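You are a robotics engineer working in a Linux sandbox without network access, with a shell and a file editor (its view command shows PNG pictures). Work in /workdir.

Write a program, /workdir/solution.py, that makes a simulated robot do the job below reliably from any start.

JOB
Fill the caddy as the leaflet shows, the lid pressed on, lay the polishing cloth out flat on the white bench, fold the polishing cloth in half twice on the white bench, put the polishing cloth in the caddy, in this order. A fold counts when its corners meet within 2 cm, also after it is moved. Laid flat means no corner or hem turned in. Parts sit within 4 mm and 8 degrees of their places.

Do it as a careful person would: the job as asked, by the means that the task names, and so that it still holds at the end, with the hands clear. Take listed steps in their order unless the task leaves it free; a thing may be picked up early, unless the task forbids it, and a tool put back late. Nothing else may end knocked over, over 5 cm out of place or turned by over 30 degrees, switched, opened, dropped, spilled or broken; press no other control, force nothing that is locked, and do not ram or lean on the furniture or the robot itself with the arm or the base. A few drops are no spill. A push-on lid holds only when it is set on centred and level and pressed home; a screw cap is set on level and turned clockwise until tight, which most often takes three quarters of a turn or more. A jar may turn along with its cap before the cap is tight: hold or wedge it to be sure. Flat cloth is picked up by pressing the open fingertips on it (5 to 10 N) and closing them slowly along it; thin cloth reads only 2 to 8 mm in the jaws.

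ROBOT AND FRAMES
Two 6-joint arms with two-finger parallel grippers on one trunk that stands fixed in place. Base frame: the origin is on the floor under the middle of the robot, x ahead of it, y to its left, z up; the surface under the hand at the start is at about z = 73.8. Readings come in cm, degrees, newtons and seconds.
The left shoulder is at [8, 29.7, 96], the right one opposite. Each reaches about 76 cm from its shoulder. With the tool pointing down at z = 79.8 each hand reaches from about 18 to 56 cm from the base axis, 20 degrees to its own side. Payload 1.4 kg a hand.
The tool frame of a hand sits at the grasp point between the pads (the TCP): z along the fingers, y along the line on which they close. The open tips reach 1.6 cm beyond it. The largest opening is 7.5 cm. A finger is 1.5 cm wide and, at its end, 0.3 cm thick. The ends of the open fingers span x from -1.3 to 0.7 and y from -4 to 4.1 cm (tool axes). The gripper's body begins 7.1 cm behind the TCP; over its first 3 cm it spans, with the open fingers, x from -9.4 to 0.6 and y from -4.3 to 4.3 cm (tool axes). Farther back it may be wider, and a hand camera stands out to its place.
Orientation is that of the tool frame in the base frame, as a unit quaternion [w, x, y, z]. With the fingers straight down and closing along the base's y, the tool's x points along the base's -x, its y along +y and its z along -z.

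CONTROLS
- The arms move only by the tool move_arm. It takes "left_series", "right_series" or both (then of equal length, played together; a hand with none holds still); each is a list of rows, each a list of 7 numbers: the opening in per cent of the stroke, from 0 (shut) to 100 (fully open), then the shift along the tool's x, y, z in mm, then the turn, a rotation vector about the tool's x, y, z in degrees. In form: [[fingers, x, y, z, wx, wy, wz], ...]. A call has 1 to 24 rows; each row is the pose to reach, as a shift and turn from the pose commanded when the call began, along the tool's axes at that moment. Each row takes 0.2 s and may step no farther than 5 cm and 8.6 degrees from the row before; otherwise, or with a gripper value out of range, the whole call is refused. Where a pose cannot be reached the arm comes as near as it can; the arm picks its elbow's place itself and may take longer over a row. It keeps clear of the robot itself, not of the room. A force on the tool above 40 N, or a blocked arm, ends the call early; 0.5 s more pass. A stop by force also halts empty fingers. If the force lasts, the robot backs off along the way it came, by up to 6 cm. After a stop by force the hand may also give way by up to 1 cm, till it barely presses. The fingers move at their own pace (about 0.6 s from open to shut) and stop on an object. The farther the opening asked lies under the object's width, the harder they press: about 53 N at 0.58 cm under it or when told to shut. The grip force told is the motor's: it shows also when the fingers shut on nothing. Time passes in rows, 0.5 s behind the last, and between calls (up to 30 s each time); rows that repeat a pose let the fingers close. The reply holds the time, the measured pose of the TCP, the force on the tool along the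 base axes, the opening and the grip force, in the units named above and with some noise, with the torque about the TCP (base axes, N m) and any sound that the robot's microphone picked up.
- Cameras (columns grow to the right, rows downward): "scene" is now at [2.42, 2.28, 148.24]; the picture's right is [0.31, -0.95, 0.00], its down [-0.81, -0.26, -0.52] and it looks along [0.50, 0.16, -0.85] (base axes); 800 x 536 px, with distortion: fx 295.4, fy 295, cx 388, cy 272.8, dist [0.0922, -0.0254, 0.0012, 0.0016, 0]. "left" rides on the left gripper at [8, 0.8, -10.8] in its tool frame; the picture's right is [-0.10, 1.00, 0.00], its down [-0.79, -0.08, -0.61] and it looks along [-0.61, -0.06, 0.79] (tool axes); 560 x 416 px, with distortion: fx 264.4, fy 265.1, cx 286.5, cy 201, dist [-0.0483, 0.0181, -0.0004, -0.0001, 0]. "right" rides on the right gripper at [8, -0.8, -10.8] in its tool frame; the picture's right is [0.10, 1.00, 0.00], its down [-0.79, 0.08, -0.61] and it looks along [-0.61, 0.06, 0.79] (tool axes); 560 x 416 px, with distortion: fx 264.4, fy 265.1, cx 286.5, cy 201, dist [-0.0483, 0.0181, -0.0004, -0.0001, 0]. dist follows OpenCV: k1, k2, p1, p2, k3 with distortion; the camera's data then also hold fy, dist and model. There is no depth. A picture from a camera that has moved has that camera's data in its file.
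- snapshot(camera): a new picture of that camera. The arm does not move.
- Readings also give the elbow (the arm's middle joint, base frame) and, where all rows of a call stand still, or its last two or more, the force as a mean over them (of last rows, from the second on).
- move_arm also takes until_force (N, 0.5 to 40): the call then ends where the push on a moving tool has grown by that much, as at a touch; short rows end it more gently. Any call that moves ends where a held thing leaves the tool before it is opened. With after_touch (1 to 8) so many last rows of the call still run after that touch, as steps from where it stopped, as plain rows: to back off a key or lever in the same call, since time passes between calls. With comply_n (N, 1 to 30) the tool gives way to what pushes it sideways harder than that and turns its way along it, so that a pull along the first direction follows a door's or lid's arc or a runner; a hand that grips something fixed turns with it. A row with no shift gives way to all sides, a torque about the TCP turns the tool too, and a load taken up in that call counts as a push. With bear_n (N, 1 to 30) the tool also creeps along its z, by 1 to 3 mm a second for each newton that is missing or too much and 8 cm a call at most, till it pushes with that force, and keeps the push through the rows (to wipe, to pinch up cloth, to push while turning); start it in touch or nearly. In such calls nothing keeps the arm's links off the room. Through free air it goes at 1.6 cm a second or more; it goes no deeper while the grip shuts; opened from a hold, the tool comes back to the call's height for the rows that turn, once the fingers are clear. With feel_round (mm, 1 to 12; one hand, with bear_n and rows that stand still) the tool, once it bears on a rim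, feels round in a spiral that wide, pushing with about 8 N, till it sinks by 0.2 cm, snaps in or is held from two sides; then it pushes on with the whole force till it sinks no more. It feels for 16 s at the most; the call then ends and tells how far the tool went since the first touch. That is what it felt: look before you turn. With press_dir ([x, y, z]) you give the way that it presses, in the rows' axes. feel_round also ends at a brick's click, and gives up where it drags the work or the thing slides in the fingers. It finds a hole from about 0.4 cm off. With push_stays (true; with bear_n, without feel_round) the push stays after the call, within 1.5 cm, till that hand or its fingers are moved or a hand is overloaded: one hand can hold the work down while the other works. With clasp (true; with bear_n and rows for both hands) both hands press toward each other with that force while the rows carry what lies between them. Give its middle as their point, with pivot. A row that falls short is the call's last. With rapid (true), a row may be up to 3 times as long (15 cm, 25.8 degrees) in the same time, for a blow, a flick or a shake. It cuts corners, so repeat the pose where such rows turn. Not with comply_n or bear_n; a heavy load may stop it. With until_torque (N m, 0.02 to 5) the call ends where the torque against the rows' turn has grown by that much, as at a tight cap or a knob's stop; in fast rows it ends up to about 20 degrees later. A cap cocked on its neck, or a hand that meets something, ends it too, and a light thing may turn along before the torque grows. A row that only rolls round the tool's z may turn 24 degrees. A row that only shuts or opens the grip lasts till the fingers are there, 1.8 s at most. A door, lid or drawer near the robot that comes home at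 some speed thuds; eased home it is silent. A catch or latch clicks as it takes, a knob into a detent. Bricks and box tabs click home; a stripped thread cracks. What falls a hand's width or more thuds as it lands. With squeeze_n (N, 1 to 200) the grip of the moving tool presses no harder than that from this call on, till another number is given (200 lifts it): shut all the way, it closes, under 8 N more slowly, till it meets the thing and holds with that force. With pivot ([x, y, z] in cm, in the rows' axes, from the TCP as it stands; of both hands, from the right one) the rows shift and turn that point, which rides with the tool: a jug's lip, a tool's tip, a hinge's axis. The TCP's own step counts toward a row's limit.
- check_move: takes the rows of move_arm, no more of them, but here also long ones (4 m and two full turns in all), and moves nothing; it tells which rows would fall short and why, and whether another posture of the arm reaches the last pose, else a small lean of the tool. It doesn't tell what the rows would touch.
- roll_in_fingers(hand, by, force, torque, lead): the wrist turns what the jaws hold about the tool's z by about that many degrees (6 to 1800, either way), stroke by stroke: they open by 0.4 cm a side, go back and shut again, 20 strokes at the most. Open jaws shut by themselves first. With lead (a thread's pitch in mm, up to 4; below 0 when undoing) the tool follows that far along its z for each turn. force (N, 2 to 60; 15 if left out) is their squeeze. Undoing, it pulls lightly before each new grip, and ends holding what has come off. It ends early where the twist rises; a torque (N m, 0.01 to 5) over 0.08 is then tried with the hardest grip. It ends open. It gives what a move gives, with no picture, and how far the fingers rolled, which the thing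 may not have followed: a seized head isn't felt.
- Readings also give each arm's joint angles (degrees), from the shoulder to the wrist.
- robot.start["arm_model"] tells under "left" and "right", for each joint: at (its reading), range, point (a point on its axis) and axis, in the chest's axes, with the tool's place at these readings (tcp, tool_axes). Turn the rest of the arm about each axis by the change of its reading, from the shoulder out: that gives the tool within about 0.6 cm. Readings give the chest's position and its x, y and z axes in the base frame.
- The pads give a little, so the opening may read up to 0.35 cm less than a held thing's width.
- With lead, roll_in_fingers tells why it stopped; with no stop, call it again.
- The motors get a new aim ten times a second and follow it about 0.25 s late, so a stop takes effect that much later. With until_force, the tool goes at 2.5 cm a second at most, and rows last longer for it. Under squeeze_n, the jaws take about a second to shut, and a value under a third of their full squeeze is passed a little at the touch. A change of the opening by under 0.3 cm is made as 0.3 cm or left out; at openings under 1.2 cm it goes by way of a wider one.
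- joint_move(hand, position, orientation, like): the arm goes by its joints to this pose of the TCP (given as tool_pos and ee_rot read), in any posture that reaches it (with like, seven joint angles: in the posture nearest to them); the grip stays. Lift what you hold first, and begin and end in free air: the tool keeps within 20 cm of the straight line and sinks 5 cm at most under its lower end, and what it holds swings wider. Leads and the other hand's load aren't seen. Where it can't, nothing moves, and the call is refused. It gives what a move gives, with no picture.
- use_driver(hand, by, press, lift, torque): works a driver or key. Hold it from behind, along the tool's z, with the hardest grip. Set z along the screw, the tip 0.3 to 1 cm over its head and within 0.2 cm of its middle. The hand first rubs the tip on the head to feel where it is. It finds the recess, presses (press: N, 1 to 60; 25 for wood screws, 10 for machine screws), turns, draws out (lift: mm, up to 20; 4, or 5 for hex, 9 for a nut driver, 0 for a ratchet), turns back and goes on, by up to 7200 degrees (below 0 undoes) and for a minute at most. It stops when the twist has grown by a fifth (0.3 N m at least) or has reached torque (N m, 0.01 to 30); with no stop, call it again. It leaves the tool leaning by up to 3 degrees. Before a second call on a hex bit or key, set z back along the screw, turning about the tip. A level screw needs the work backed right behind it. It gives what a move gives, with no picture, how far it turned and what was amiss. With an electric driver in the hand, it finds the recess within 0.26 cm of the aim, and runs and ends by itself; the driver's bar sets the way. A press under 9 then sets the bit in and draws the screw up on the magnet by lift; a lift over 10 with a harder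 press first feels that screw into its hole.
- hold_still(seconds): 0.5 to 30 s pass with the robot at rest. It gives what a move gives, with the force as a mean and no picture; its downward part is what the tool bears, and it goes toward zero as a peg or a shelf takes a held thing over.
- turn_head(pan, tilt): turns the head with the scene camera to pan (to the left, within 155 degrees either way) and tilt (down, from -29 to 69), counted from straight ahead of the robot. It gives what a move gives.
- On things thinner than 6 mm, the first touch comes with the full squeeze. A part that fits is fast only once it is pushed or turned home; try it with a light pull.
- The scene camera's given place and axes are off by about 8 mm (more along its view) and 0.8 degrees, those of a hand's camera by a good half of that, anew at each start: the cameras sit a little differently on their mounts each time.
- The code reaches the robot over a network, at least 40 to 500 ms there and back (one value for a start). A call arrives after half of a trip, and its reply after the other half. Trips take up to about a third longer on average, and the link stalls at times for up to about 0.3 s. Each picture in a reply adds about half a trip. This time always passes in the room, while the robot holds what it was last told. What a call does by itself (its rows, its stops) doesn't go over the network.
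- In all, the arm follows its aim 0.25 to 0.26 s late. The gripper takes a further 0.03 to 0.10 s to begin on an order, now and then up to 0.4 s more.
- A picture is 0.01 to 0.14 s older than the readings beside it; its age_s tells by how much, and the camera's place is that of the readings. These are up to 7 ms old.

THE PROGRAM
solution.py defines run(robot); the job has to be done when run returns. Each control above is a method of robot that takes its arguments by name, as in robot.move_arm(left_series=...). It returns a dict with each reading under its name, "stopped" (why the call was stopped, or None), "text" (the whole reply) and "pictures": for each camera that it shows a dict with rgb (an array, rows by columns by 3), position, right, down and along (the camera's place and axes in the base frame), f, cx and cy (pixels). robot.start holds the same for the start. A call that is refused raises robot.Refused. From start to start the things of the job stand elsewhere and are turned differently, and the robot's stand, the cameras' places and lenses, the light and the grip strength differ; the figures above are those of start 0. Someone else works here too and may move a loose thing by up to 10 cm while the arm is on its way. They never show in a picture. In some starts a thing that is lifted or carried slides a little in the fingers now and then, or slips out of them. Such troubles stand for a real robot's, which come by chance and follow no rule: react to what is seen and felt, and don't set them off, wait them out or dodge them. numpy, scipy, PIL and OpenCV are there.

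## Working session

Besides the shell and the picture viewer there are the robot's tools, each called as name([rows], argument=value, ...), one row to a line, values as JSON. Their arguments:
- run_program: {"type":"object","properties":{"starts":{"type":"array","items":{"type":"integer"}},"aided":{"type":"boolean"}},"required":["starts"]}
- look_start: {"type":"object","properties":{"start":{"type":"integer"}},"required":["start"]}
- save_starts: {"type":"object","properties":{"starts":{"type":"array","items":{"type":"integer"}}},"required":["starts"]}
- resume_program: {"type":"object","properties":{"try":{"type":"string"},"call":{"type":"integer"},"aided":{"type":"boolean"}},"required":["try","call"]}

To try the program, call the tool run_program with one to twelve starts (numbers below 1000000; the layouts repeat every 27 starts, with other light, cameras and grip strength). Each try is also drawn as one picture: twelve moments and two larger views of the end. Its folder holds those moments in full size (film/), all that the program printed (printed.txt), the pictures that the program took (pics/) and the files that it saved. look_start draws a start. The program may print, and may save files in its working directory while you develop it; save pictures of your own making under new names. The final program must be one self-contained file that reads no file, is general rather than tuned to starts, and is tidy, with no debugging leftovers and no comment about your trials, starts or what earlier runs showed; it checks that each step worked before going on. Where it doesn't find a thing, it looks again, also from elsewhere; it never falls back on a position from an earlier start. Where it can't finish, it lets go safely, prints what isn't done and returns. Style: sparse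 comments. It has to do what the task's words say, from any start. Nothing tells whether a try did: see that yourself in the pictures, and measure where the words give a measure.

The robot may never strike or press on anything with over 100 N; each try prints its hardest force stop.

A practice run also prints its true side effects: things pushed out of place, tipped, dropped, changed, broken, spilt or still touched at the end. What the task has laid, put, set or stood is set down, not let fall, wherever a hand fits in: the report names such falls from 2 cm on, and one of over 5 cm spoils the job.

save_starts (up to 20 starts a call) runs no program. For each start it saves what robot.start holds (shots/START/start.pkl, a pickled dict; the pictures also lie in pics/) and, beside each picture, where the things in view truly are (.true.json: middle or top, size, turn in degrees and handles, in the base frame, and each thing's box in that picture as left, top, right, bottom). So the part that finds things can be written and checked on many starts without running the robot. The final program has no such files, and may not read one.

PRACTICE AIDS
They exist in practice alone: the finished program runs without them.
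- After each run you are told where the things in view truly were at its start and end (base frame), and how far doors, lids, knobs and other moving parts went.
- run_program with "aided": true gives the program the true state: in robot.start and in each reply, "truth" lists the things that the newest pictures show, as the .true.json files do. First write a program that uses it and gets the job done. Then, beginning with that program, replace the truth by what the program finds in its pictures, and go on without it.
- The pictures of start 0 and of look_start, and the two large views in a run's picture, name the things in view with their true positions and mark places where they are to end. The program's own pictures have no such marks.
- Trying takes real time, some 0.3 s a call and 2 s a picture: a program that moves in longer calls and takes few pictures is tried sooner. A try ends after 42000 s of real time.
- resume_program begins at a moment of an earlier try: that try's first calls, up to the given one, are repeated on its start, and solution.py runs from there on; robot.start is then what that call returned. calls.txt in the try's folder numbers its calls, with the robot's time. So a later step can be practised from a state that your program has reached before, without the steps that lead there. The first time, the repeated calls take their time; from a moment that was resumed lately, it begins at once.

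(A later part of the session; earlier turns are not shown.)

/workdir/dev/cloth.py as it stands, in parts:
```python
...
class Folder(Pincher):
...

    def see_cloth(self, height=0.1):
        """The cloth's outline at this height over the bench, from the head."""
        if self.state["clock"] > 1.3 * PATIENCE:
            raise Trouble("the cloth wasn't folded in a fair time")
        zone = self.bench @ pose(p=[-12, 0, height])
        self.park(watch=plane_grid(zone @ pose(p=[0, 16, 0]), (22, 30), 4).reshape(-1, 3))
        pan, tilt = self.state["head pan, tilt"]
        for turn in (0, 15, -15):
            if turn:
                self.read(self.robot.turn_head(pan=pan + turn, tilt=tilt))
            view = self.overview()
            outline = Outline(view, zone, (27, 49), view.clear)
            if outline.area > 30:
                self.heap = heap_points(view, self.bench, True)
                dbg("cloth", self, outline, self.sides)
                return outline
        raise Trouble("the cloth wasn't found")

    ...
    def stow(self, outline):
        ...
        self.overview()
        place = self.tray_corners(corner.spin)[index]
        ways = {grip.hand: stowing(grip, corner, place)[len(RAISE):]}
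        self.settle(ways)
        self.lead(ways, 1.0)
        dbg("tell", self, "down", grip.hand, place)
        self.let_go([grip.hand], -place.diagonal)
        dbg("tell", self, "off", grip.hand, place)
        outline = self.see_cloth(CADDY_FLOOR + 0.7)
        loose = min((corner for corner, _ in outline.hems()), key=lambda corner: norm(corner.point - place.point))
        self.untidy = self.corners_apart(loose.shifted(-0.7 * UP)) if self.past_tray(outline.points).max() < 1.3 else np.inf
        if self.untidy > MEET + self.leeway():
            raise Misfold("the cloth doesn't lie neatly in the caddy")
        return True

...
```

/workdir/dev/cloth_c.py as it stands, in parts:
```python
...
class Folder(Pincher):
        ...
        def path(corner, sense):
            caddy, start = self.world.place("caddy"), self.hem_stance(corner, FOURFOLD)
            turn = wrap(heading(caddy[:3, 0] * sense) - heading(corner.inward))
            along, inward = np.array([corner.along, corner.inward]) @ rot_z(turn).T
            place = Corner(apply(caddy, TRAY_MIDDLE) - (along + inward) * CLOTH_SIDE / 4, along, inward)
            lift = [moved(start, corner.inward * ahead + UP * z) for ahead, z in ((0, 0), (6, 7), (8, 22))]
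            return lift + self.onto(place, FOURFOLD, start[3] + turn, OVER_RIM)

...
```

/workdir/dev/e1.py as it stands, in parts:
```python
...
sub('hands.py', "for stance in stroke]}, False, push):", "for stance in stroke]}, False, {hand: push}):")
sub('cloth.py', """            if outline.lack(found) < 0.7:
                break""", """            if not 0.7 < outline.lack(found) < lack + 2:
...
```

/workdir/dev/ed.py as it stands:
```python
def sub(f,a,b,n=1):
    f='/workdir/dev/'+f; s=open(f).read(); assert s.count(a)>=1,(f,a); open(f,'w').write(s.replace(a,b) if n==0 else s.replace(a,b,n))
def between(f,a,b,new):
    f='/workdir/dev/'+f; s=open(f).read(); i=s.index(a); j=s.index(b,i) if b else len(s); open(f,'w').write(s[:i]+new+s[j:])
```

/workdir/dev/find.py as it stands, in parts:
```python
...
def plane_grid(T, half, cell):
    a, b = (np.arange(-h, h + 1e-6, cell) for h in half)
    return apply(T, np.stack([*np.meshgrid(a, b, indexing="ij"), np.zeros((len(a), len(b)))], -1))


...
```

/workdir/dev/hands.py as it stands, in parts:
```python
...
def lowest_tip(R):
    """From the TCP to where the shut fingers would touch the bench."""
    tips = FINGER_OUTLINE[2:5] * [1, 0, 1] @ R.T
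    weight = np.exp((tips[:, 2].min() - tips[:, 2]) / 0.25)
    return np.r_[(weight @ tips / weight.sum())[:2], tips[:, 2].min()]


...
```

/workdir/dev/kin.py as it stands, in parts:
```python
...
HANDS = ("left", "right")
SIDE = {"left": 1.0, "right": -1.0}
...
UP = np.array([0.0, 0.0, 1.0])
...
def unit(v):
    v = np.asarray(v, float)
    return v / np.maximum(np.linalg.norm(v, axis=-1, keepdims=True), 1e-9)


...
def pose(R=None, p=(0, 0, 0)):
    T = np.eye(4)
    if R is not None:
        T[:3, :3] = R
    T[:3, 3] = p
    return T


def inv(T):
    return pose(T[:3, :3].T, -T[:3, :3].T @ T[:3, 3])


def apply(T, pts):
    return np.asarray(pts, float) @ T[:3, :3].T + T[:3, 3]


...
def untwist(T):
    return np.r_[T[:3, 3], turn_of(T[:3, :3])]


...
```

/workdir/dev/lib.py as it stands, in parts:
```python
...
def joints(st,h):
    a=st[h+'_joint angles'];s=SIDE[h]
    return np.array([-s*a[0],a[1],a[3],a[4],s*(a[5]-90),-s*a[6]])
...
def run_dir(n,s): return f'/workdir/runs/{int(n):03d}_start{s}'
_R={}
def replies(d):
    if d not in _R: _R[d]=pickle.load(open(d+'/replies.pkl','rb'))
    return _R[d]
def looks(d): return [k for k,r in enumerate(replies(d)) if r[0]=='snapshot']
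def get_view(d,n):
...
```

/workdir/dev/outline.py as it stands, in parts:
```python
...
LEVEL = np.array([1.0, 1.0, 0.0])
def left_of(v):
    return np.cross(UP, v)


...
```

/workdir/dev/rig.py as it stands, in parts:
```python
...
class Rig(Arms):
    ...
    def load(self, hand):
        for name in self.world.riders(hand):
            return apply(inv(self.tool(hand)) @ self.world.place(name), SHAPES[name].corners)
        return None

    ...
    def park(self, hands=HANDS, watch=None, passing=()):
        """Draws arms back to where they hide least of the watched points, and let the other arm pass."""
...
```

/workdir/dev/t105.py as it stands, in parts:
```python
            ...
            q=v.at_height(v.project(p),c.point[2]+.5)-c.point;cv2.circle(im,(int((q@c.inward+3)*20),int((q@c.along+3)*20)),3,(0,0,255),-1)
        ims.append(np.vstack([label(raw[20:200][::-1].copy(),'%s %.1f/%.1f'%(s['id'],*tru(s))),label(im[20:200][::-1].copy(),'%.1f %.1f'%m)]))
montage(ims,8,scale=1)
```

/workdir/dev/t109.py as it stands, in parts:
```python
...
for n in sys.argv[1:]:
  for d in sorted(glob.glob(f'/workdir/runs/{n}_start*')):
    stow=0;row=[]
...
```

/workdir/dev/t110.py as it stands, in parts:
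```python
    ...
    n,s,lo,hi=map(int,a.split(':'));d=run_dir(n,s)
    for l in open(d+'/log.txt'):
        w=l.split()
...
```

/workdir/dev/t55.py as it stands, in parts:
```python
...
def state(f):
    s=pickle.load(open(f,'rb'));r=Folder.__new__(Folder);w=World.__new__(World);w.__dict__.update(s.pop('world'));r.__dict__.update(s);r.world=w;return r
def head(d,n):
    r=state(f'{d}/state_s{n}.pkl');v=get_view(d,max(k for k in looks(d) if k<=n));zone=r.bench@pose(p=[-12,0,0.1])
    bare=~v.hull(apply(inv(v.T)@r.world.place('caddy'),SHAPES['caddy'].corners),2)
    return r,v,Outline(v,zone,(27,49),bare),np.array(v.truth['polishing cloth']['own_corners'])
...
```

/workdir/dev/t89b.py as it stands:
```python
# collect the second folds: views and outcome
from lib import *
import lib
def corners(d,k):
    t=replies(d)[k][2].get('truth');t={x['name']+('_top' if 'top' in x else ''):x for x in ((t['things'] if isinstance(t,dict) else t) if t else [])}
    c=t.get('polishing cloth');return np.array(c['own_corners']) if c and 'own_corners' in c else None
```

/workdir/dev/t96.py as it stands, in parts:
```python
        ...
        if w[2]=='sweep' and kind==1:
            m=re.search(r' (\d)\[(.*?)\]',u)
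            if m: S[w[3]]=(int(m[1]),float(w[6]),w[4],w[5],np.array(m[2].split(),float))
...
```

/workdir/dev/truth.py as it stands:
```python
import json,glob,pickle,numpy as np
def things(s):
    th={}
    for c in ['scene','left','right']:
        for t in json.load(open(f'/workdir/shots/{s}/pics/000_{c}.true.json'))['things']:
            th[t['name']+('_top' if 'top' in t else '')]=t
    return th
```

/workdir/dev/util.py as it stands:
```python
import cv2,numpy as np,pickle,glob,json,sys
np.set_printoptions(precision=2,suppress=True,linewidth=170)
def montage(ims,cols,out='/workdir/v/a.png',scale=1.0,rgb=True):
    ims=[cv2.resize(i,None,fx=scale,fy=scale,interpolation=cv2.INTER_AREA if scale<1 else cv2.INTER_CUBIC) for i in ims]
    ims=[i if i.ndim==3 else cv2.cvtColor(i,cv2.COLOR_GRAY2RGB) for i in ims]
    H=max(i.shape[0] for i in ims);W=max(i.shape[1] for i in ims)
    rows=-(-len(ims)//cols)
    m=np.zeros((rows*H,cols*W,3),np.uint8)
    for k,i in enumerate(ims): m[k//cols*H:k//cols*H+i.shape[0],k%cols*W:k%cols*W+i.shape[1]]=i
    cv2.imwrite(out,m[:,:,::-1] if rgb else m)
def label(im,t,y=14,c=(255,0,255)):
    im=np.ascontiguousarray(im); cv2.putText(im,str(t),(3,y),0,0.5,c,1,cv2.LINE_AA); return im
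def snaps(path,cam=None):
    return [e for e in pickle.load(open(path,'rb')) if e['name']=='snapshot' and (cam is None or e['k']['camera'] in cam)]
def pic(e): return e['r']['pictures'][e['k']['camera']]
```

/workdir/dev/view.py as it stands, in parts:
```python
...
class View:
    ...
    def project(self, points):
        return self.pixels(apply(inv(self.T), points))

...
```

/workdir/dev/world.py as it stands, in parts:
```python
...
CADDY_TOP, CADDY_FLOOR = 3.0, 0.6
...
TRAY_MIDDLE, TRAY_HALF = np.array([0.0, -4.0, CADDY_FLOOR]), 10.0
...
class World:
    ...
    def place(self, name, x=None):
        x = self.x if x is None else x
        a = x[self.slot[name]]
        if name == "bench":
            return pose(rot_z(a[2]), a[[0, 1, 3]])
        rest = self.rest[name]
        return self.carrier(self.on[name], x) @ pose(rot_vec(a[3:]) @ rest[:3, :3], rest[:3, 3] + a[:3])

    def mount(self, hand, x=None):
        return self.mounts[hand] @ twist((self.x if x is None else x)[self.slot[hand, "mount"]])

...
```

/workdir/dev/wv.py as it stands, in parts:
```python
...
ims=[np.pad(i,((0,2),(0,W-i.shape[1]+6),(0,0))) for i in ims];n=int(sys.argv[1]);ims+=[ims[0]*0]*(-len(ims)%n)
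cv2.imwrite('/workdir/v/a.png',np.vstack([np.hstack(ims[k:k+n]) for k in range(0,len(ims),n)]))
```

```bash
cd /workdir/dev; cat > t111.py <<'E'
from lib import *
import lib,re
from t89b import corners
np.set_printoptions(precision=1,suppress=True,linewidth=220,formatter={'float':lambda x:'%.1f'%x})
rows=[]
for n in sys.argv[1:]:
  for d in sorted(glob.glob(f'/workdir/runs/{n}_start*')):
    if not os.path.exists(d+'/replies.pkl'): continue
    kind=0;S={};R=replies(d)
    for l in [' '.join(l.split()) for l in open(d+'/log.txt')]:
        w=l.split()
        if len(w)<4: continue
        if w[2]=='CLOTH':
            if kind==1 and w[3]=='1' and len(S)==2:
                P=corners(d,max(k for k in looks(d) if k<=int(w[0])))
                for h,o in (('left','right'),('right','left')):
                    i,j=S[h][0],S[o][0];m=(2*i-j)%4;al=unit((P[j]-P[i])*LEVEL);iw=left_of(al)*(-1 if left_of(al)[0]>0 else 1)
                    A=np.array([al,iw,UP]);L=[k for k in looks(d) if k<=down and R[k][1]['camera']==h][-3:]
                    V=[get_view(d,k) for k in L]
                    rows.append(dict(id='%s:%s%s'%(d[-3:],w[0],h[0]),hand=h,climbed=S[h][1],gap=float(S[h][3]),err=A@(P[i]-P[m]),A=A,i=i,m=m,P=P,
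                        views=[dict(rgb=v.rgb,T=v.T,P=corners(d,v.n),px=v.project(corners(d,v.n)),white=v.white,info={k:x for k,x in v.info.items() if k!='clear'},q=joints(R[v.n][2],h) if h+'_joint angles' in R[v.n][2] else None,n=v.n,d=d) for v in V]))
            kind=0
        if w[2]=='FOLD': kind=1 if ' tow ' in l else 2;S={}
        if w[2]=='T' and w[4]=='under': u=l
        if w[2]=='T' and w[4]=='down': down=int(w[0])
        if w[2]=='sweep' and kind==1:
            m=re.search(r' (\d)\[(.*?)\]',u)
            if m: S[w[3]]=(int(m[1]),float(w[6]),w[4],w[5],np.array(m[2].split(),float))
    lib._R.clear()
pickle.dump(rows,open('/tmp/f1.pkl','wb'))
print(len(rows),rows[0]['views'][0]['info'].keys(),rows[0]['views'][0]['q'])
E
ls /workdir/runs | cut -c1-3 | uniq -c | tail; python t111.py 133 134 135 136
```

```text
     12 127
      1 128
     12 129
      1 130
      1 131
      1 132
      1 133
      1 134
     12 135
     12 136
76 dict_keys(['T', 'white', 'q', 'bench', 'tools', 'gaps', 'things']) None
```

```bash
cd /workdir/dev; cat > t112.py <<'E'
from lib import *
np.set_printoptions(precision=2,suppress=True,linewidth=220)
rows=pickle.load(open('/tmp/f1.pkl','rb'))
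def fit(X,y,name):
    X=np.c_[np.ones(len(X)),X];H=X@np.linalg.pinv(X);r=(y-H@y)/(1-np.diag(H));print(name,'sd',y.std().round(2),'loo',r.std().round(2),np.linalg.pinv(X)@y)
E=np.array([r['err'] for r in rows])
for k in range(3):
    X=[];W=[];PX=[]
    for r in rows:
        v=r['views'][k];T=v['info']['tools'][r['hand']];p=v['P'][r['i']]
        tip=T[:3,3]+lowest_tip(T[:3,:3]);W.append(r['A']@(p-tip))
        c=apply(inv(v['T']),p);PX.append([c[0]/c[2]*SIDE[r['hand']],c[1]/c[2]])
    W=np.array(W);PX=np.array(PX)
    print(k,W.mean(0),W.std(0),PX.mean(0),PX.std(0))
    for j in (0,1):
        fit(W,E[:,j],'W%d'%j);fit(PX,E[:,j],'P%d'%j)
tiles=[]
for r in sorted(rows,key=lambda r:r['err'][1])[::3]:
    v=r['views'][2];im=v['rgb'].copy()
    for k,c in ((r['i'],(255,0,0)),(r['m'],(0,0,255))): cv2.circle(im,tuple(int(x) for x in v['px'][k]),4,c,-1)
    if r['hand']=='right': im=im[:,::-1].copy()
    im=cv2.resize(im[130:416,110:450],None,fx=.75,fy=.75);cv2.putText(im,r['id']+' %.1f %.1f'%tuple(r['err'][:2]),(2,12),0,.45,(255,0,0),1);tiles.append(im)
tiles=tiles[:24]
cv2.imwrite('/workdir/v/a.png',np.vstack([np.hstack(tiles[k:k+6]) for k in range(0,24,6)])[...,::-1])
E
python t112.py
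```

```text
0 [-2.36 -0.24  1.03] [0.78 0.85 0.81] [-0.01 -0.18] [0.08 0.06]
W0 sd 0.79 loo 0.68 [1.47 0.59 0.   0.03]
P0 sd 0.79 loo 0.77 [0.97 0.08 4.72]
W1 sd 0.84 loo 0.74 [ 0.08 -0.14  0.25 -0.49]
P1 sd 0.84 loo 0.76 [-1.07 -3.34 -4.96]
1 [-2.35 -0.2   1.03] [0.78 0.87 0.79] [-0.01 -0.18] [0.08 0.06]
W0 sd 0.79 loo 0.69 [1.43 0.56 0.06 0.03]
P0 sd 0.79 loo 0.77 [ 0.97 -0.76  4.74]
W1 sd 0.84 loo 0.75 [ 0.04 -0.15  0.2  -0.48]
P1 sd 0.84 loo 0.76 [-1.07 -3.05 -4.94]
2 [-2.36 -0.26  1.03] [0.81 0.89 0.78] [-0.   -0.18] [0.08 0.06]
W0 sd 0.79 loo 0.7 [1.37 0.52 0.08 0.01]
P0 sd 0.79 loo 0.77 [ 0.93 -0.81  4.46]
W1 sd 0.84 loo 0.74 [ 0.07 -0.14  0.21 -0.49]
P1 sd 0.84 loo 0.77 [-1.02 -3.12 -4.67]
```

View /workdir/v/a.png

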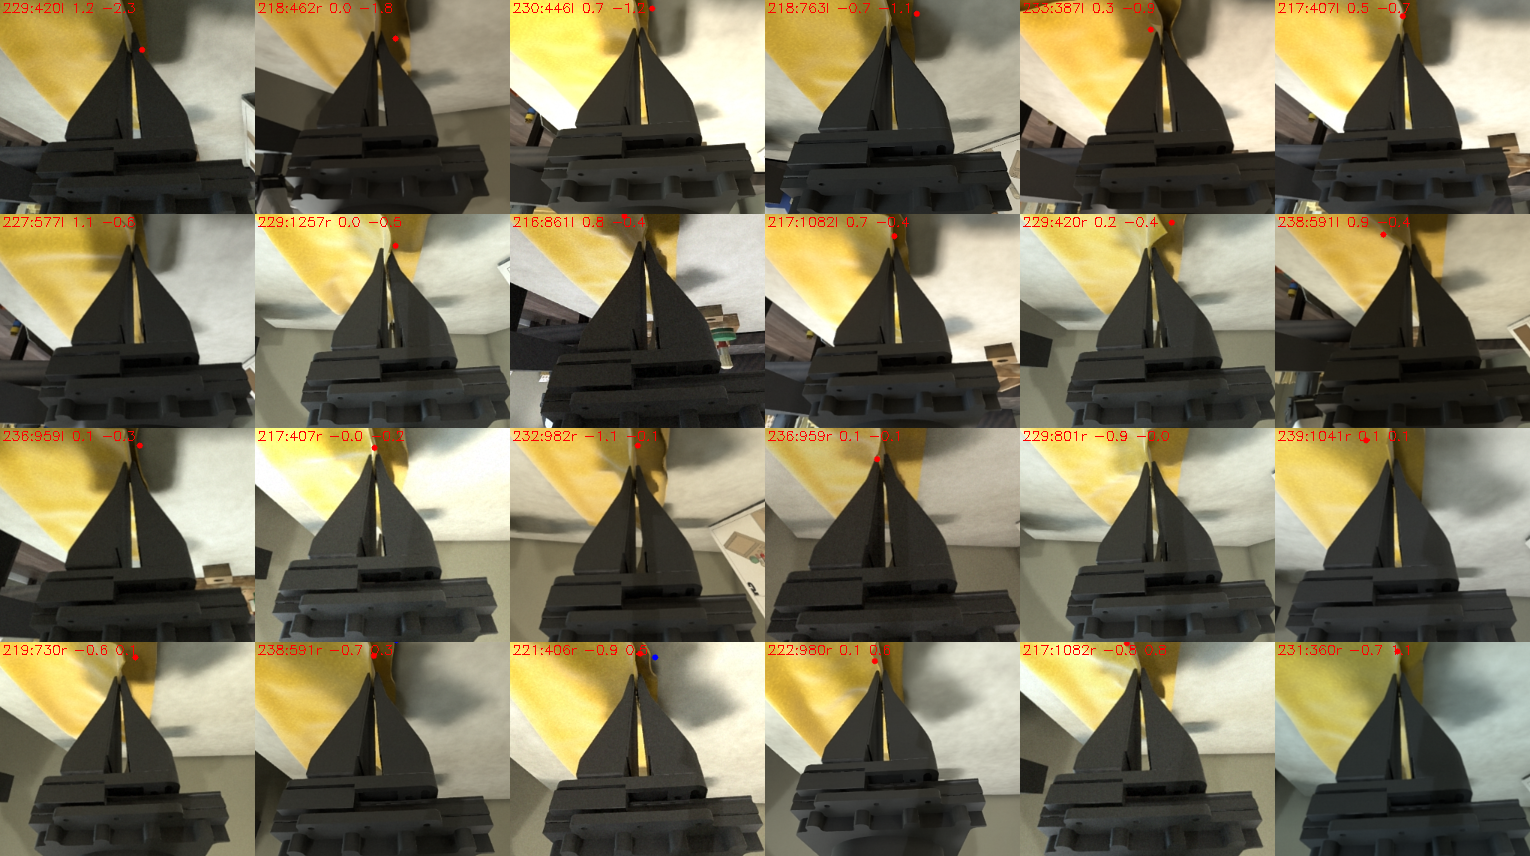

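```bash
cd /workdir/dev; cat rig.py
```

```text
# ---------------------------------------------------------------- looking and moving

class Rig(Arms):
    """The arms and cameras in the room; poses here are true ones, as far as the pictures tell."""

    def __init__(self, robot):
        super().__init__(robot)
        views = {hand: View(robot.snapshot(camera=hand)["pictures"][hand]) for hand in HANDS}
        self.world = World({hand: inv(fk(hand, self.q[hand])) @ views[hand].told for hand in HANDS})
        self.world.q = self.q
        self.white = {}
        self.heap = np.zeros((0, 3))
        self.fingers_seen = {}
        for hand, view in views.items():
            view.hand, view.q = hand, self.q[hand]
            self.fingers_seen[hand] = self.gap(hand) > 7 and self.world.observe_fingers(view, self.gap(hand)) > 0.7

    @property
    def bench(self):
        return self.world.place("bench")

    def tool(self, hand):
        return self.world.tool(hand, self.q[hand])

    def solve(self, hand, T, strict=True):
        q = ik(hand, T, strict)
        if q is None:
            return None
        q = q - self.world.joint_error(hand, q)
        if strict and ((q < JOINT_MIN) | (q > JOINT_MAX)).any():
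            return None
        return np.clip(bent(q, JOINT_MIN[2]), JOINT_MIN, JOINT_MAX)

    def at_rest(self, hand, view):
        before, self.q[hand] = self.q[hand], ik(hand, view.told @ inv(self.world.mounts[hand]), False)
        return row_share(hand, before, self.q[hand]) < 0.04

    def look(self, hand=None):
        camera = hand or "scene"
        for _ in range(4):
            view = View(self.robot.snapshot(camera=camera)["pictures"][camera])
            if not hand or self.at_rest(hand, view):
                break
        view.hand = hand
        if hand:
            view.q = self.q[hand]
            self.world.arm_moved(hand, view.q)
            if not self.fingers_seen[hand] and self.gap(hand) > 4 and not self.world.riders(hand):
                self.fingers_seen[hand] = self.world.observe_fingers(view, self.gap(hand)) > 0.7
        view.T = self.world.camera(view)
        back = inv(view.T)
        hidden = view.hull(apply(back, SHELF.corners + SHELF_AT), 3) & (hand is None)
        for other in HANDS:
            for points in gripper_parts(self.gap(other)):
                hidden |= view.hull(apply(back @ self.tool(other), points), 4)
            q = self.q[other] + self.world.joint_error(other, self.q[other])
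            for a, b, radius in limbs(other, q) if other != hand else []:
                hidden |= view.hull(apply(back, np.vstack([a + BALL * (radius + 0.7), b + BALL * (radius + 0.7)])), 3)
        view.clear = ~hidden
        if "bench" in self.world.slot:
            self.balance(view)
        dbg("look", self, view)
        return view

    def balance(self, view):
        white, weight = bench_white(view, self.bench, ~self.cover(view, "bench"))
        total, sum_ = self.white.get(view.hand, (1e-3, 1e-3 * np.percentile(view.smooth, 70, axis=(0, 1))))
        self.white[view.hand] = total, sum_ = total + weight, sum_ + weight * white
        view.white = sum_ / total

    def cover(self, view, name):
        """The pixels in which other things stand before this one."""
        def far(thing):
            return norm(self.world.place(thing)[:2, 3] - view.T[:2, 3])

        mask = np.zeros_like(view.clear)
        for other, on in self.world.on.items():
            if other in (name, "leaflet", self.world.on.get(name)) or self.world.on.get(name) in HANDS:
                continue
            if name in ("bench", "caddy") or on in HANDS or far(other) < far(name) - 1:
                mask |= view.hull(apply(inv(view.T) @ self.world.place(other), SHAPES[other].corners), 2)
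        return mask

    def observe(self, view, name, need=0.5, commit=True):
        clear = view.clear
        edge_maps(view)
        view.clear = clear & ~self.cover(view, name)
        support = self.world.observe(view, name, need, commit)
        dbg("observe", self, view, name, support)
        view.clear = clear
        return support

    def in_sight(self, view, name):
        px = view.project(apply(self.world.place(name), np.vstack([P for _, P, _ in SHAPES[name].skin()])))
        return (view.shows(px) * (sample(np.float32(self.cover(view, name)), px) < 0.5)).mean()

    def distance(self, points, skip=(), low=0.0):
        """From points to the walls and to whatever stands on the bench."""
        local = apply(inv(self.bench), points)
        room = np.minimum(BENCH_HALF[0] - local[..., 0], BENCH_HALF[1] - local[..., 1]) - 1.0
        beside = local[..., 1] + BENCH_HALF[1]
        room = np.minimum(room, np.maximum(beside + 1, local[..., 2] - 4))
        room = np.minimum(room, np.maximum(beside + 12, local[..., 2] - 19))
        for name in self.world.on:
            if name in skip or self.world.on[name] in HANDS:
                continue
            local = apply(inv(self.world.place(name)), points)
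            if name == "leaflet":
                top = LEAFLET_FACE[2]
                before = local @ unit([-top[2], 0, top[0]])
                room = np.minimum(room, np.max([before, np.abs(local[..., 1]) - top[1], local[..., 2] - top[2]], 0) - 1)
            else:
                if name == "caddy":
                    in_tray = TRAY_HALF - np.abs(local - TRAY_MIDDLE)[..., :2].max(-1)
                    local[..., 2] += low + np.clip(in_tray, 0, CADDY_TOP - CADDY_FLOOR)
                near = (local[..., 2] ** 2 < 400) & (norm(local[..., :2]) < SHAPES[name].radius + 8)
                room[near] = np.minimum(room[near], SHAPES[name].distance(local[near]))
        if len(self.heap) and "cloth" not in skip:
            room = np.minimum(room, spatial.cKDTree(self.heap).query(points, distance_upper_bound=11)[0] - 2.5)
        return np.minimum(room, 8)

    def rooms(self, hand, qs, gap, load=None, skip=()):
        """Free space round the arm and its load, for each set of joint readings: to things, the trunk and the other arm."""
        qs = [q + self.world.joint_error(hand, q) for q in qs]
        local = np.vstack(gripper_parts(gap))
        grounded = local[:, 2] > -2
        if load is not None:
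            local, grounded = np.vstack([local, load]), np.r_[grounded, np.ones(len(load), bool)]
        balls = [limb_balls(hand, q) for q in qs]
        points = np.array([np.vstack([b, apply(fk(hand, q), local)]) for q, (b, _) in zip(qs, balls)])
        radii = np.r_[balls[0][1], np.zeros(len(local))]
        low = 1.3 * np.r_[0 * balls[0][1], grounded]
        things = (np.minimum(self.distance(points, skip, low), points[..., 2] - self.world.level + low) - radii).min(1)
        outer, size = points[:, 15:], radii[15:] + np.where(radii[15:] == CAMERA_SIZE, 4.0, 1.5)
        own = np.minimum(SHELF.distance(outer - SHELF_AT), norm(outer - arm_root(hand) + UP * 2) - 6) - size
        own = np.minimum(own.min(1), (norm(points[..., :2] - [-2, 0]) - radii).min(1) - 6)
        other, between = OTHER[hand], np.full(len(qs), 8.0)
        if other not in skip:
            centres, sizes = limb_balls(other, self.q[other])
            jaws = apply(fk(other, self.q[other]), np.vstack(gripper_parts(self.gap(other)))[::3])
            balls = np.c_[np.vstack([centres, jaws]), np.r_[sizes, np.ones(len(jaws))]]
            between = [apart(np.c_[P, radii], balls) - 3.5 for P in points]
        return np.c_[things, own, between]

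    def room(self, *arguments, **options):
        return self.rooms(*arguments, **options).min(1)

    def load(self, hand):
        for name in self.world.riders(hand):
            return apply(inv(self.tool(hand)) @ self.world.place(name), SHAPES[name].corners)
        return None

    def line(self, hand, goal, step=2.0, start=None, ease=True):
        """Joint readings along a straight way."""
        start = self.tool(hand) if start is None else start
        d = untwist(inv(start) @ goal)
        length = max(norm(d[:3]) / step, norm(d[3:]) / (2.2 * step), 0.01)
        t = np.linspace(0, 1, int(np.ceil(length)) + 1)[1:]
        if ease:
            t = np.r_[t[:-1], 1 - 0.25 * t[0], 1]
        return [self.solve(hand, blend(start, goal, k), False) for k in t]

    def go(self, hand, qs, grip=None, **options):
        grip = self.grip[hand] if grip is None else grip
        return self.follow({hand: [(q, grip) for q in qs]}, **options)

    def glide(self, hand, goal, step=1.5, grip=None, **options):
        return self.go(hand, self.line(hand, goal, step), grip, **options)

    def jaws(self, hand, grip, rows=2, **options):
        return self.play({hand: [(self.order[hand], grip)] * rows}, **options)

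    def detours(self, hand, ends):
        """Ways by the joints between two sets of readings, from the lowest to the most roundabout."""
        for out in (0, 9):
            for height, draw_in in ((0, 0), (8, 0), (12, 0), (16, 0), (20, 0), (25, 0), (25, 0.3), (34, 0.3)):
                sides = []
                for q in ends:
                    T = self.world.tool(hand, q)
                    up = shifted(T, UP * max(0, self.world.level + height - T[2, 3]) + [out * (T[0, 3] < 32), 0, 0])
                    sides.append([q] + self.line(hand, up, 1.5, T, False))
                middle = through(sides[0][-1], sides[1][-1])
                middle += np.outer(np.sin(np.linspace(0, np.pi, len(middle))), [0, -110, 60, 0, 0, 0]) * draw_in
                yield np.vstack([sides[0], middle, sides[1][::-1]])
        dice = np.random.default_rng(0)
        for _ in range(80 * (not self.world.riders(hand))):
            yield through(ends[0], *(0.8 * a + 0.2 * b + dice.normal(0, 18, 6) for a, b in (ends, ends[::-1])), ends[1])

    def route(self, hand, goal, gap, load=None, skip=()):
        """The first way to the goal that has room to spare, else the one with most room."""
        ends = [self.q[hand], goal]
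        tight = self.rooms(hand, ends, gap, load, skip)
        best = (-np.inf, None)
        for way in self.detours(hand, ends):
            way = np.clip([bent(q, JOINT_MIN[2]) for q in way], JOINT_MIN, JOINT_MAX)
            tips = np.array([fk(hand, q)[:3, 3] for q in way])
            allowed = np.min([tight[k] + 0.15 * norm(tips - tips[-k])[:, None] - 0.3 for k in (0, 1)], 0)
            spare = (self.rooms(hand, way, gap, load, skip) - np.minimum(allowed, 1.8)).min()
            if spare > best[0]:
                best = (spare, way)
            if spare > 0:
                break
        dbg("route", self, hand, len(best[1]), best[0], tight.min(1))
        if best[0] < -1.6 or tight[1, 2] < -6:
            raise Blocked(f"the {hand} arm has no free way")
        return thinned(hand, best[1], 0.82 if self.synced[hand] and best[0] > 0 else 0.4)

    def travel(self, hand, goal, grip=None, load=None, skip=()):
        """Takes a hand to a pose, or to joint readings, round whatever is in its way."""
        goal = goal if goal.ndim == 1 else self.solve(hand, goal, False)
        load = self.load(hand) if load is None else load
        for _ in range(4):
            why = self.go(hand, self.route(hand, goal, max(self.gap(hand), grip or 0), load, skip), grip)
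            if not why and not self.synced[hand] and self.room(hand, [self.q[hand]], self.gap(hand), load)[0] > 1.5:
                self.sync(hand)
            if not why or not why.startswith("short"):
                return why
            # Held off by the robot's own body: lifting the wrist frees the camera.
            self.go(hand, [np.clip(self.q[hand] - [0, 0, 0, 24, 0, 0], JOINT_MIN - 2, JOINT_MAX)])
        return why

    def hides(self, hand, q, watch):
        """The share of the watched points that the arm hides from the head."""
        eye = np.array([2.0, 0.0, 148.0])
        centres, radii = limb_balls(hand, q)
        centres = np.vstack([centres, apply(fk(hand, q), [[-3, 0, -6], [0, 0, -1]])]) - eye
        aside = norm(np.cross(unit(watch - eye)[:, None], centres)) - np.r_[radii, 7, 5]
        return (aside.min(1) < 2.5).mean()

    def park(self, hands=HANDS, watch=None, passing=()):
        """Draws arms back to where they hide least of the watched points, and let the other arm pass."""
        if watch is None:
            watch = plane_grid(self.bench @ pose(p=[-13, 0, 0]), (20, 45), 5).reshape(-1, 3)
        for hand in hands:
            qs = [np.array([heading(self.bench[:3, 0]) + SIDE[hand] * turn, *bend, 0, 0])
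                  for turn in (-60, -25, -10, 5, 25, 50, 80) for bend in ((-48, 100, 80), (-45, 130, 50), (15, 85, 55))]
            qs = [q for q in qs if abs(q[0]) < JOINT_MAX[0]]
            room = self.room(hand, qs, STROKE, skip=[OTHER[hand]])
            cost = [20 * self.hides(hand, q, watch) + max(0, 5 - free) + 0.004 * np.abs(q - self.q[hand]).max()
                    + 0.5 * (q[1] > 0) for q, free in zip(qs, room)]
            for other in passing:
                cost += np.maximum([7 - apart(arm_balls(hand, q), arm_balls(OTHER[hand], other)) for q in qs], 0)
            for k in np.argsort(cost)[:3]:
                with contextlib.suppress(Blocked):
                    if np.abs(qs[k] - self.q[hand]).max() < 5 or not self.travel(hand, qs[k]):
                        break


def through(*stops):
    return np.vstack([np.linspace(a, b, int(np.abs(b - a).max() / 2) + 2) for a, b in zip(stops, stops[1:])])


def thinned(hand, way, pace=0.82):
    """As few of the joint readings as make rows of a good length, with a soft end."""
    kept = [way[0]]
    for q, following in zip(way[1:], way[2:]):
        if row_share(hand, kept[-1], following) > pace:
            kept.append(q)
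    return kept[1:] + [0.25 * kept[-1] + 0.75 * way[-1], way[-1]]
```

```bash
cd /workdir/dev; grep -n "see_cloth(" *.py | grep -v "see_cloth()" | grep -v "^t[0-9]"; python - <<'E'
from ed import *
sub('cloth.py','''    def see_cloth(self, height=0.1):
        """The cloth's outline at this height over the bench, from the head."""''','''    def see_cloth(self, stowed=False):
        """The cloth's outline on the bench or in the tray, from the head."""''')
sub('cloth.py','''        zone = self.bench @ pose(p=[-12, 0, height])
        self.park(watch=plane_grid(zone @ pose(p=[0, 16, 0]), (22, 30), 4).reshape(-1, 3))
''','''        zone = self.bench @ pose(p=[-12, 0, CADDY_FLOOR + 0.7 if stowed else 0.1])
        watch = (self.world.place("caddy") @ pose(p=TRAY_MIDDLE), (12, 12)) if stowed else (zone @ pose(p=[0, 16, 0]), (22, 30))
        self.park(watch=plane_grid(*watch, 4).reshape(-1, 3))
''')
sub('cloth.py','self.see_cloth(CADDY_FLOOR + 0.7)','self.see_cloth(stowed=True)')
E
cat > t113.py <<'E'
from lib import *
from t55 import state
np.set_printoptions(precision=2,suppress=True,linewidth=220)
for s in range(228,240):
    r=state(run_dir(136,s)+'/state_lid.pkl')
    print(s,r.fingers_seen,[untwist(inv(r.world.mounts[h])@r.world.mount(h)) for h in HANDS])
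E
python t113.py; grep -n "def observe_fingers" -A22 world.py
```

```text
cloth.py:66:    def see_cloth(self, height=0.1):
cloth.py:710:        outline = self.see_cloth(CADDY_FLOOR + 0.7)
cloth_b.py:31:    def see_cloth(self):
cloth_c.py:30:    def see_cloth(self):
cloth_mid.py:32:    def see_cloth(self):
cloth_old.py:28:    def see_cloth(self):
cloth_pinch.py:40:    def see_cloth(self):
228 {'left': np.True_, 'right': np.True_} [array([-0.05, -0.41,  0.42,  0.25,  0.02,  0.21]), array([-0.08,  0.23, -0.74, -0.69, -0.06, -0.09])]
229 {'left': np.True_, 'right': np.True_} [array([ 0.16, -0.1 ,  0.11,  0.  ,  0.09,  0.08]), array([ 0.61, -0.25, -0.22, -0.06, -0.  , -0.22])]
230 {'left': np.True_, 'right': np.True_} [array([ 0.3 ,  0.32, -0.24,  0.05,  0.19,  0.15]), array([-0.12,  0.63, -0.22,  0.09,  0.05, -0.03])]
231 {'left': np.True_, 'right': np.True_} [array([ 0.02,  0.46, -1.27, -0.06, -0.09, -0.05]), array([ 0.2 , -0.11,  0.48,  0.22, -0.01, -0.18])]
232 {'left': np.True_, 'right': np.True_} [array([-0.38, -0.26,  0.23, -0.09, -0.02,  0.05]), array([ 0.14, -0.54,  0.08, -0.14,  0.04,  0.09])]
233 {'left': np.True_, 'right': np.True_} [array([-0.51, -0.03, -0.19, -0.2 , -0.15,  0.01]), array([-0.1 , -0.55, -0.68, -0.17, -0.01, -0.09])]
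234 {'left': np.True_, 'right': np.True_} [array([ 0.34,  0.03, -0.16,  0.02,  0.16,  0.17]), array([-0.44, -0.16, -0.6 ,  0.13, -0.08, -0.09])]
235 {'left': np.True_, 'right': np.True_} [array([ 0.19,  0.41, -0.27, -0.09,  0.1 ,  0.16]), array([ 0.19, -0.47, -0.45, -0.02,  0.22,  0.29])]
236 {'left': np.True_, 'right': np.True_} [array([ 0.27, -0.07,  0.12,  0.33,  0.03,  0.09]), array([-0.24,  0.09,  1.05, -0.28, -0.1 , -0.08])]
237 {'left': np.True_, 'right': np.True_} [array([-0.3 , -0.07, -0.63,  0.08, -0.05,  0.19]), array([ 0.3 ,  0.06, -0.25, -0.22, -0.03, -0.19])]
238 {'left': np.True_, 'right': np.True_} [array([-0.21,  0.01,  0.03, -0.25,  0.22,  0.28]), array([-0.24, -0.01,  0.22, -0.05, -0.05, -0.12])]
239 {'left': np.True_, 'right': np.True_} [array([-0.01, -0.26,  0.51,  0.13,  0.05,  0.14]), array([-0.24, -0.19,  0.57, -0.2 , -0.04,  0.04])]
179:    def observe_fingers(self, view, gap):
180-        shape = Wire([stroke(P, 0.3) for P in both_fingers(FINGER_OUTLINE, gap)])
181-        return self.match(view, shape, lambda x: inv(self.mount(view.hand, x)), [(view.hand, "mount")],
182-                          0.7, [0.04] * 3 + [0.3] * 3)
```

```bash
cd /workdir/dev; ./lg 136 235 470 560 zzz 170 | grep -v "obs \|follow\|route\|lag\|touch"; ./lg 136 239 395 447 zzz 170 | grep -v "obs \|follow\|route\|lag\|touch"; cat t110.py
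```

```text
471 786s corner [-0.1 0.2] seen-true [ 0.8 1.2 -0.3]
477 798s T r under 6.96 tip [2.9 4.6 2.2] b -36 l 0 2[-0.7 -0.5 0.5] 
480 804s sweep right 22 0.22 0.00
484 809s corner [ 1.5 -1.6] seen-true [-1.9 0.5 -0.2]
492 823s T l under 6.96 tip [2.8 4.6 1.7] b 36 l 0 1[2.1 -0.7 0.2] 
492 823s sweep left 15 6.96 0.50
497 831s corner [ 0.3 -0.2] seen-true [-1.9 0.5 -0.3]
504 844s T l under 6.96 tip [3.0 4.5 1.7] b 36 l 0 1[1.9 -0.7 0.4] 
507 850s sweep left 10 0.00 0.50
512 856s corner [ 0. -0.1] seen-true [-1.8 0.7 -0.3]
519 869s T l under 7.00 tip [2.9 4.6 1.7] b 36 l 0 1[1.8 -0.7 0.3] 
522 875s sweep left 22 0.00 0.60
527 881s corner [0. 0.] seen-true [-1.8 0.7 -0.2]
534 894s T l under 7.00 tip [2.8 4.7 1.8] b 36 l 0 1[1.8 -0.7 0.4] 
537 900s sweep left 18 0.00 0.50
541 907s SLIP the cloth's hem wasn't gripped
548 924s CLOTH 0 area 0.95 flaw 1.16 [-1.5 -0.2 0. -1.3] 0.80 0.60 open 0.93 [1.2 0.4 0.1 1.6] 
548 924s STAGE s548
548 924s hold 3.14 6.93 l [ 7.7 47.7] 9.00 r [35.8 50. ] 9.00
548 924s hold 3.14 15.75 l [35.8 50. ] 9.00 r [ 7.7 47.7] 9.00
548 924s hold 3.02 10.88 l [38.5 20.6] 9.00 r [ 8.8 19.3] 9.00
548 924s hold 3.02 inf l [ 8.8 19.3] 9.00 r [38.5 20.6] 9.00
548 924s hold 1.97 inf l [35.8 50. ] 9.00 r [38.5 20.6] 9.00
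548 924s hold 1.97 2.90 l [38.5 20.6] 9.00 r [35.8 50. ] 9.00
548 924s hold 1.61 3.63 l [38.6 20.8] 0.70 r [ 8.8 20.5] 0.65
548 924s hold 1.60 inf l [ 8.8 20.5] 0.65 r [38.6 20.8] 0.70
548 924s hold 1.54 inf l [35.9 49.5] 0.59 r [38.6 20.8] 0.70
548 924s hold 1.54 1.04 l [38.6 20.8] 0.70 r [35.9 49.5] 0.59
551 936s corner [ 1.3 -0.9] seen-true [ 2.7 -0.9 0. ]
552 936s corner [0.1 0.3] seen-true [-1.4 -0.3 -1.5]
397 789s T l under 6.94 tip [2.7 4.7 2.2] b 36 l 0 3[0.2 1.9 0.1] 
397 789s sweep left 15 6.94 0.60
403 798s corner [ 0.1 -0.1] seen-true [-0.6 -0.7 -0.2]
410 813s T l under 6.94 tip [2.8 4.9 2.3] b 36 l 0 3[0.5 0.8 0.3] 
413 820s sweep left 10 0.00 0.80
418 827s corner [-0.1 0.1] seen-true [-0.5 -0.7 -0.2]
425 841s T l under 7.01 tip [3.0 4.6 2.1] b 36 l 0 3[0.1 1.6 0.1] 
428 848s sweep left 22 0.00 0.60
433 855s corner [-0.1 -0. ] seen-true [-0.6 -0.7 -0.2]
440 869s T l under 7.01 tip [2.9 4.7 2.2] b 36 l 0 3[0.3 1.6 0.1] 
443 877s sweep left 18 0.00 0.60
447 884s SLIP the cloth's hem wasn't gripped
from lib import *
ims=[]
for a in sys.argv[1:]:
    n,s,lo,hi=map(int,a.split(':'));d=run_dir(n,s)
    for l in open(d+'/log.txt'):
        w=l.split()
        if len(w)>4 and w[0].isdigit() and lo<=int(w[0])<=hi and (w[2]=='corner' or w[4]=='under'):
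            ims.append(label(get_view(d,int(w[0])).rgb[:330,60:500].copy(),'%d:%s'%(s,w[0])))
montage(ims,6,scale=.72)
```

```bash
cd /workdir/dev; python t110.py 136:235:484:504 136:239:397:420 136:230:395:425; ./lg 136 230 385 430 zzz 170 | grep  "under\|sweep\|corner"
```

```text
389 712s T l under 6.96 tip [3.0 4.7 1.9] b 36 l 0 0[0.7 1.2 0.9] 
392 720s sweep left 15 0.20 1.10
396 727s corner [ 1.6 -1.3] seen-true [ 0.6 -0.6 0.1]
402 742s T r under 7.05 tip [2.7 4.8 2.4] b -36 l 0 1[-0.6 1.6 -0.0] 
402 742s sweep right 15 7.05 0.00
407 751s corner [0.1 0.1] seen-true [ 0.7 -0.5 0.1]
413 765s T r under 7.05 tip [2.9 4.7 2.3] b -36 l 0 1[-0.6 1.4 -0.0] 
413 765s sweep right 10 7.05 0.00
418 774s corner [0.1 0. ] seen-true [ 0.7 -0.4 0.1]
424 788s T r under 7.05 tip [2.7 4.7 2.4] b -36 l 0 1[-0.9 1.5 0.1] 
427 795s sweep right 22 0.22 0.00
430 803s corner [0.1 1. ] seen-true [-1.5 -1. -2. ]
```

View /workdir/v/a.png

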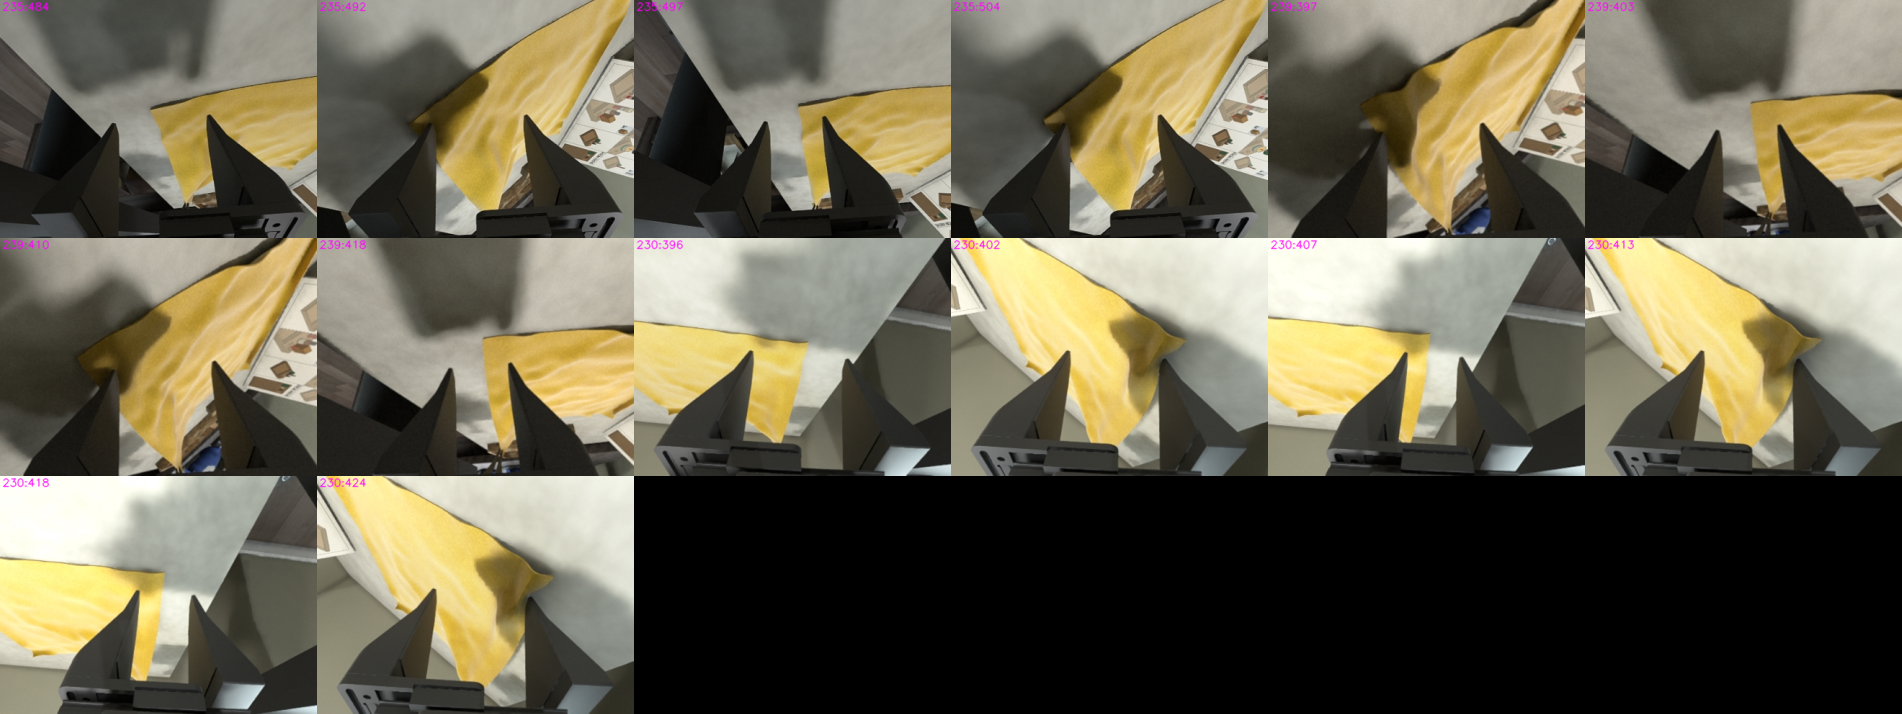

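```bash
cd /workdir/dev; cat build.py; ls *.py | grep -v "^t[0-9]" | tr '\n' ' '; grep -n "def dbg_stage" -A14 debug.py; grep -n "interpolate\|optimize\|at_height\|counts\|\.azimuth\|grasp\.tilt\|\]\.tilt" kin.py view.py shapes.py body.py world.py find.py rig.py parts.py outline.py hands.py cloth.py debug.py cdbg.py | cut -c1-220; python build.py final; python lint.py
```

```text
import sys,re,os
mods=['kin','view','shapes','body','world','find','rig','parts']+[m for m in ('outline','hands','cloth') if os.path.exists(f'/workdir/dev/{m}.py')]
final=sys.argv[1]=='final'
src=''.join(open(f'/workdir/dev/{m}.py').read() for m in mods+(['job'] if final else sys.argv[1:]+['cdbg','debug']))
if final: src=re.sub(r'(?m)^ *dbg\(.*\n','',src)
compile(src,'solution.py','exec')
import ast,collections
tree=ast.parse(''.join(open(f'/workdir/dev/{m}.py').read() for m in mods));cls={c.name:c for c in tree.body if isinstance(c,ast.ClassDef)};names=[];attrs=set();c=cls['Folder']
while c:
    names+=[f.name for f in c.body if isinstance(f,ast.FunctionDef)];attrs|={a.attr for a in ast.walk(c) if isinstance(a,ast.Attribute) and isinstance(a.ctx,ast.Store) and getattr(a.value,'id','')=='self'};c=c.bases and cls[c.bases[0].id]
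top=[n.name for n in tree.body if isinstance(n,(ast.FunctionDef,ast.ClassDef))]+[t.id for n in tree.body if isinstance(n,ast.Assign) for t in n.targets if isinstance(t,ast.Name)]
dup=[n for L in (names+list(attrs),top) for n,k in collections.Counter(L).items() if k>1 and n!='__init__']
assert not dup,dup
open('/workdir/solution.py','w').write(src);print(src.count('\n'),'lines')
arm0.py body.py build.py c1.py c2.py c20.py c21.py c22.py c23.py c24.py c25.py c3.py c4.py c5.py c6.py c7.py cal1.py cal2.py cal3.py cal3b.py cal4.py cal5.py cdbg.py cdbg_old.py cloth.py cloth_b.py cloth_c.py cloth_mid.py cloth_old.py cloth_pinch.py debug.py e1.py e10.py e11.py e2.py e20.py e21.py e22.py e23.py e24.py e25.py e26.py e27.py e28.py e29.py e3.py e30.py e31.py e32.py e33.py e34.py e35.py e36.py e37.py e38.py e39.py e4.py e40.py e5.py e6.py e7.py e8.py e9.py e_.py e_tmp.py ed.py ex.py find.py force.py ft.py gs.py h1.py h2.py h3.py hands.py hands_c.py hands_mid.py hands_pinch.py hz.py job.py k0.py kin.py lib.py lint.py looks.py mkstate.py mt.py opt.py outline.py p1.py p2.py p3.py parts.py pz.py r0.py rig.py rp.py sh.py shapes.py state.py tr.py truth.py util.py view.py world.py wv.py x0.py x1.py x2.py x3.py x4.py x5.py x6.py x7.py zm.py zo.py kin.py:8:from scipy import interpolate, ndimage, optimize, spatial
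view.py:39:    def at_height(self, px, z):
shapes.py:168:    def __init__(self, x, information, support, counts):
shapes.py:169:        self.x, self.information, self.support, self.counts = x, information, support, counts
shapes.py:197:    counts = [len(m[1]) for m in marks]
shapes.py:198:    good = np.split(trust * (np.abs(r + J @ step) < 1.0), np.cumsum(counts)[:-1])
shapes.py:199:    return Fit(x, information, [g.sum() / max(len(g), 8) for g in good], counts)
parts.py:19:        self.azimuth, self.tilt = azimuth, tilt
debug.py:50:        b = a[1]; say('PLAN', a[0], float(b[0]), *((b[1], b[2].tilt, b[2].azimuth, b[3], b[4] is not None and b[4][:3, 3]) if len(b) > 2 else a[2:]))
cdbg.py:18:    def px(p): a = _DL(rig, v.at_height(v.project(p), rig.world.level)); return np.array([int((a[1] + 1) * S), int((47 - a[0]) * S)])
cdbg.py:57:    return '%s t%d a%.0f at %s in %d pin t%d' % (p[0].hand[0], p[0].tilt, p[0].aside, p[1].point[:2].astype(int), heading(p[1].inward), p[3][4])
3169 lines
unused globals ['interpolate', 'optimize']
unused methods ['at_height']
stored never read ['azimuth', 'counts']
self attrs undefined ['aside', 'bank', 'bite', 'end', 'low', 'short', 'start']
unused local edges {'eye'}
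unused local smooth {'cost'}
unused local slide {'cost'}
long lines 1 154
```

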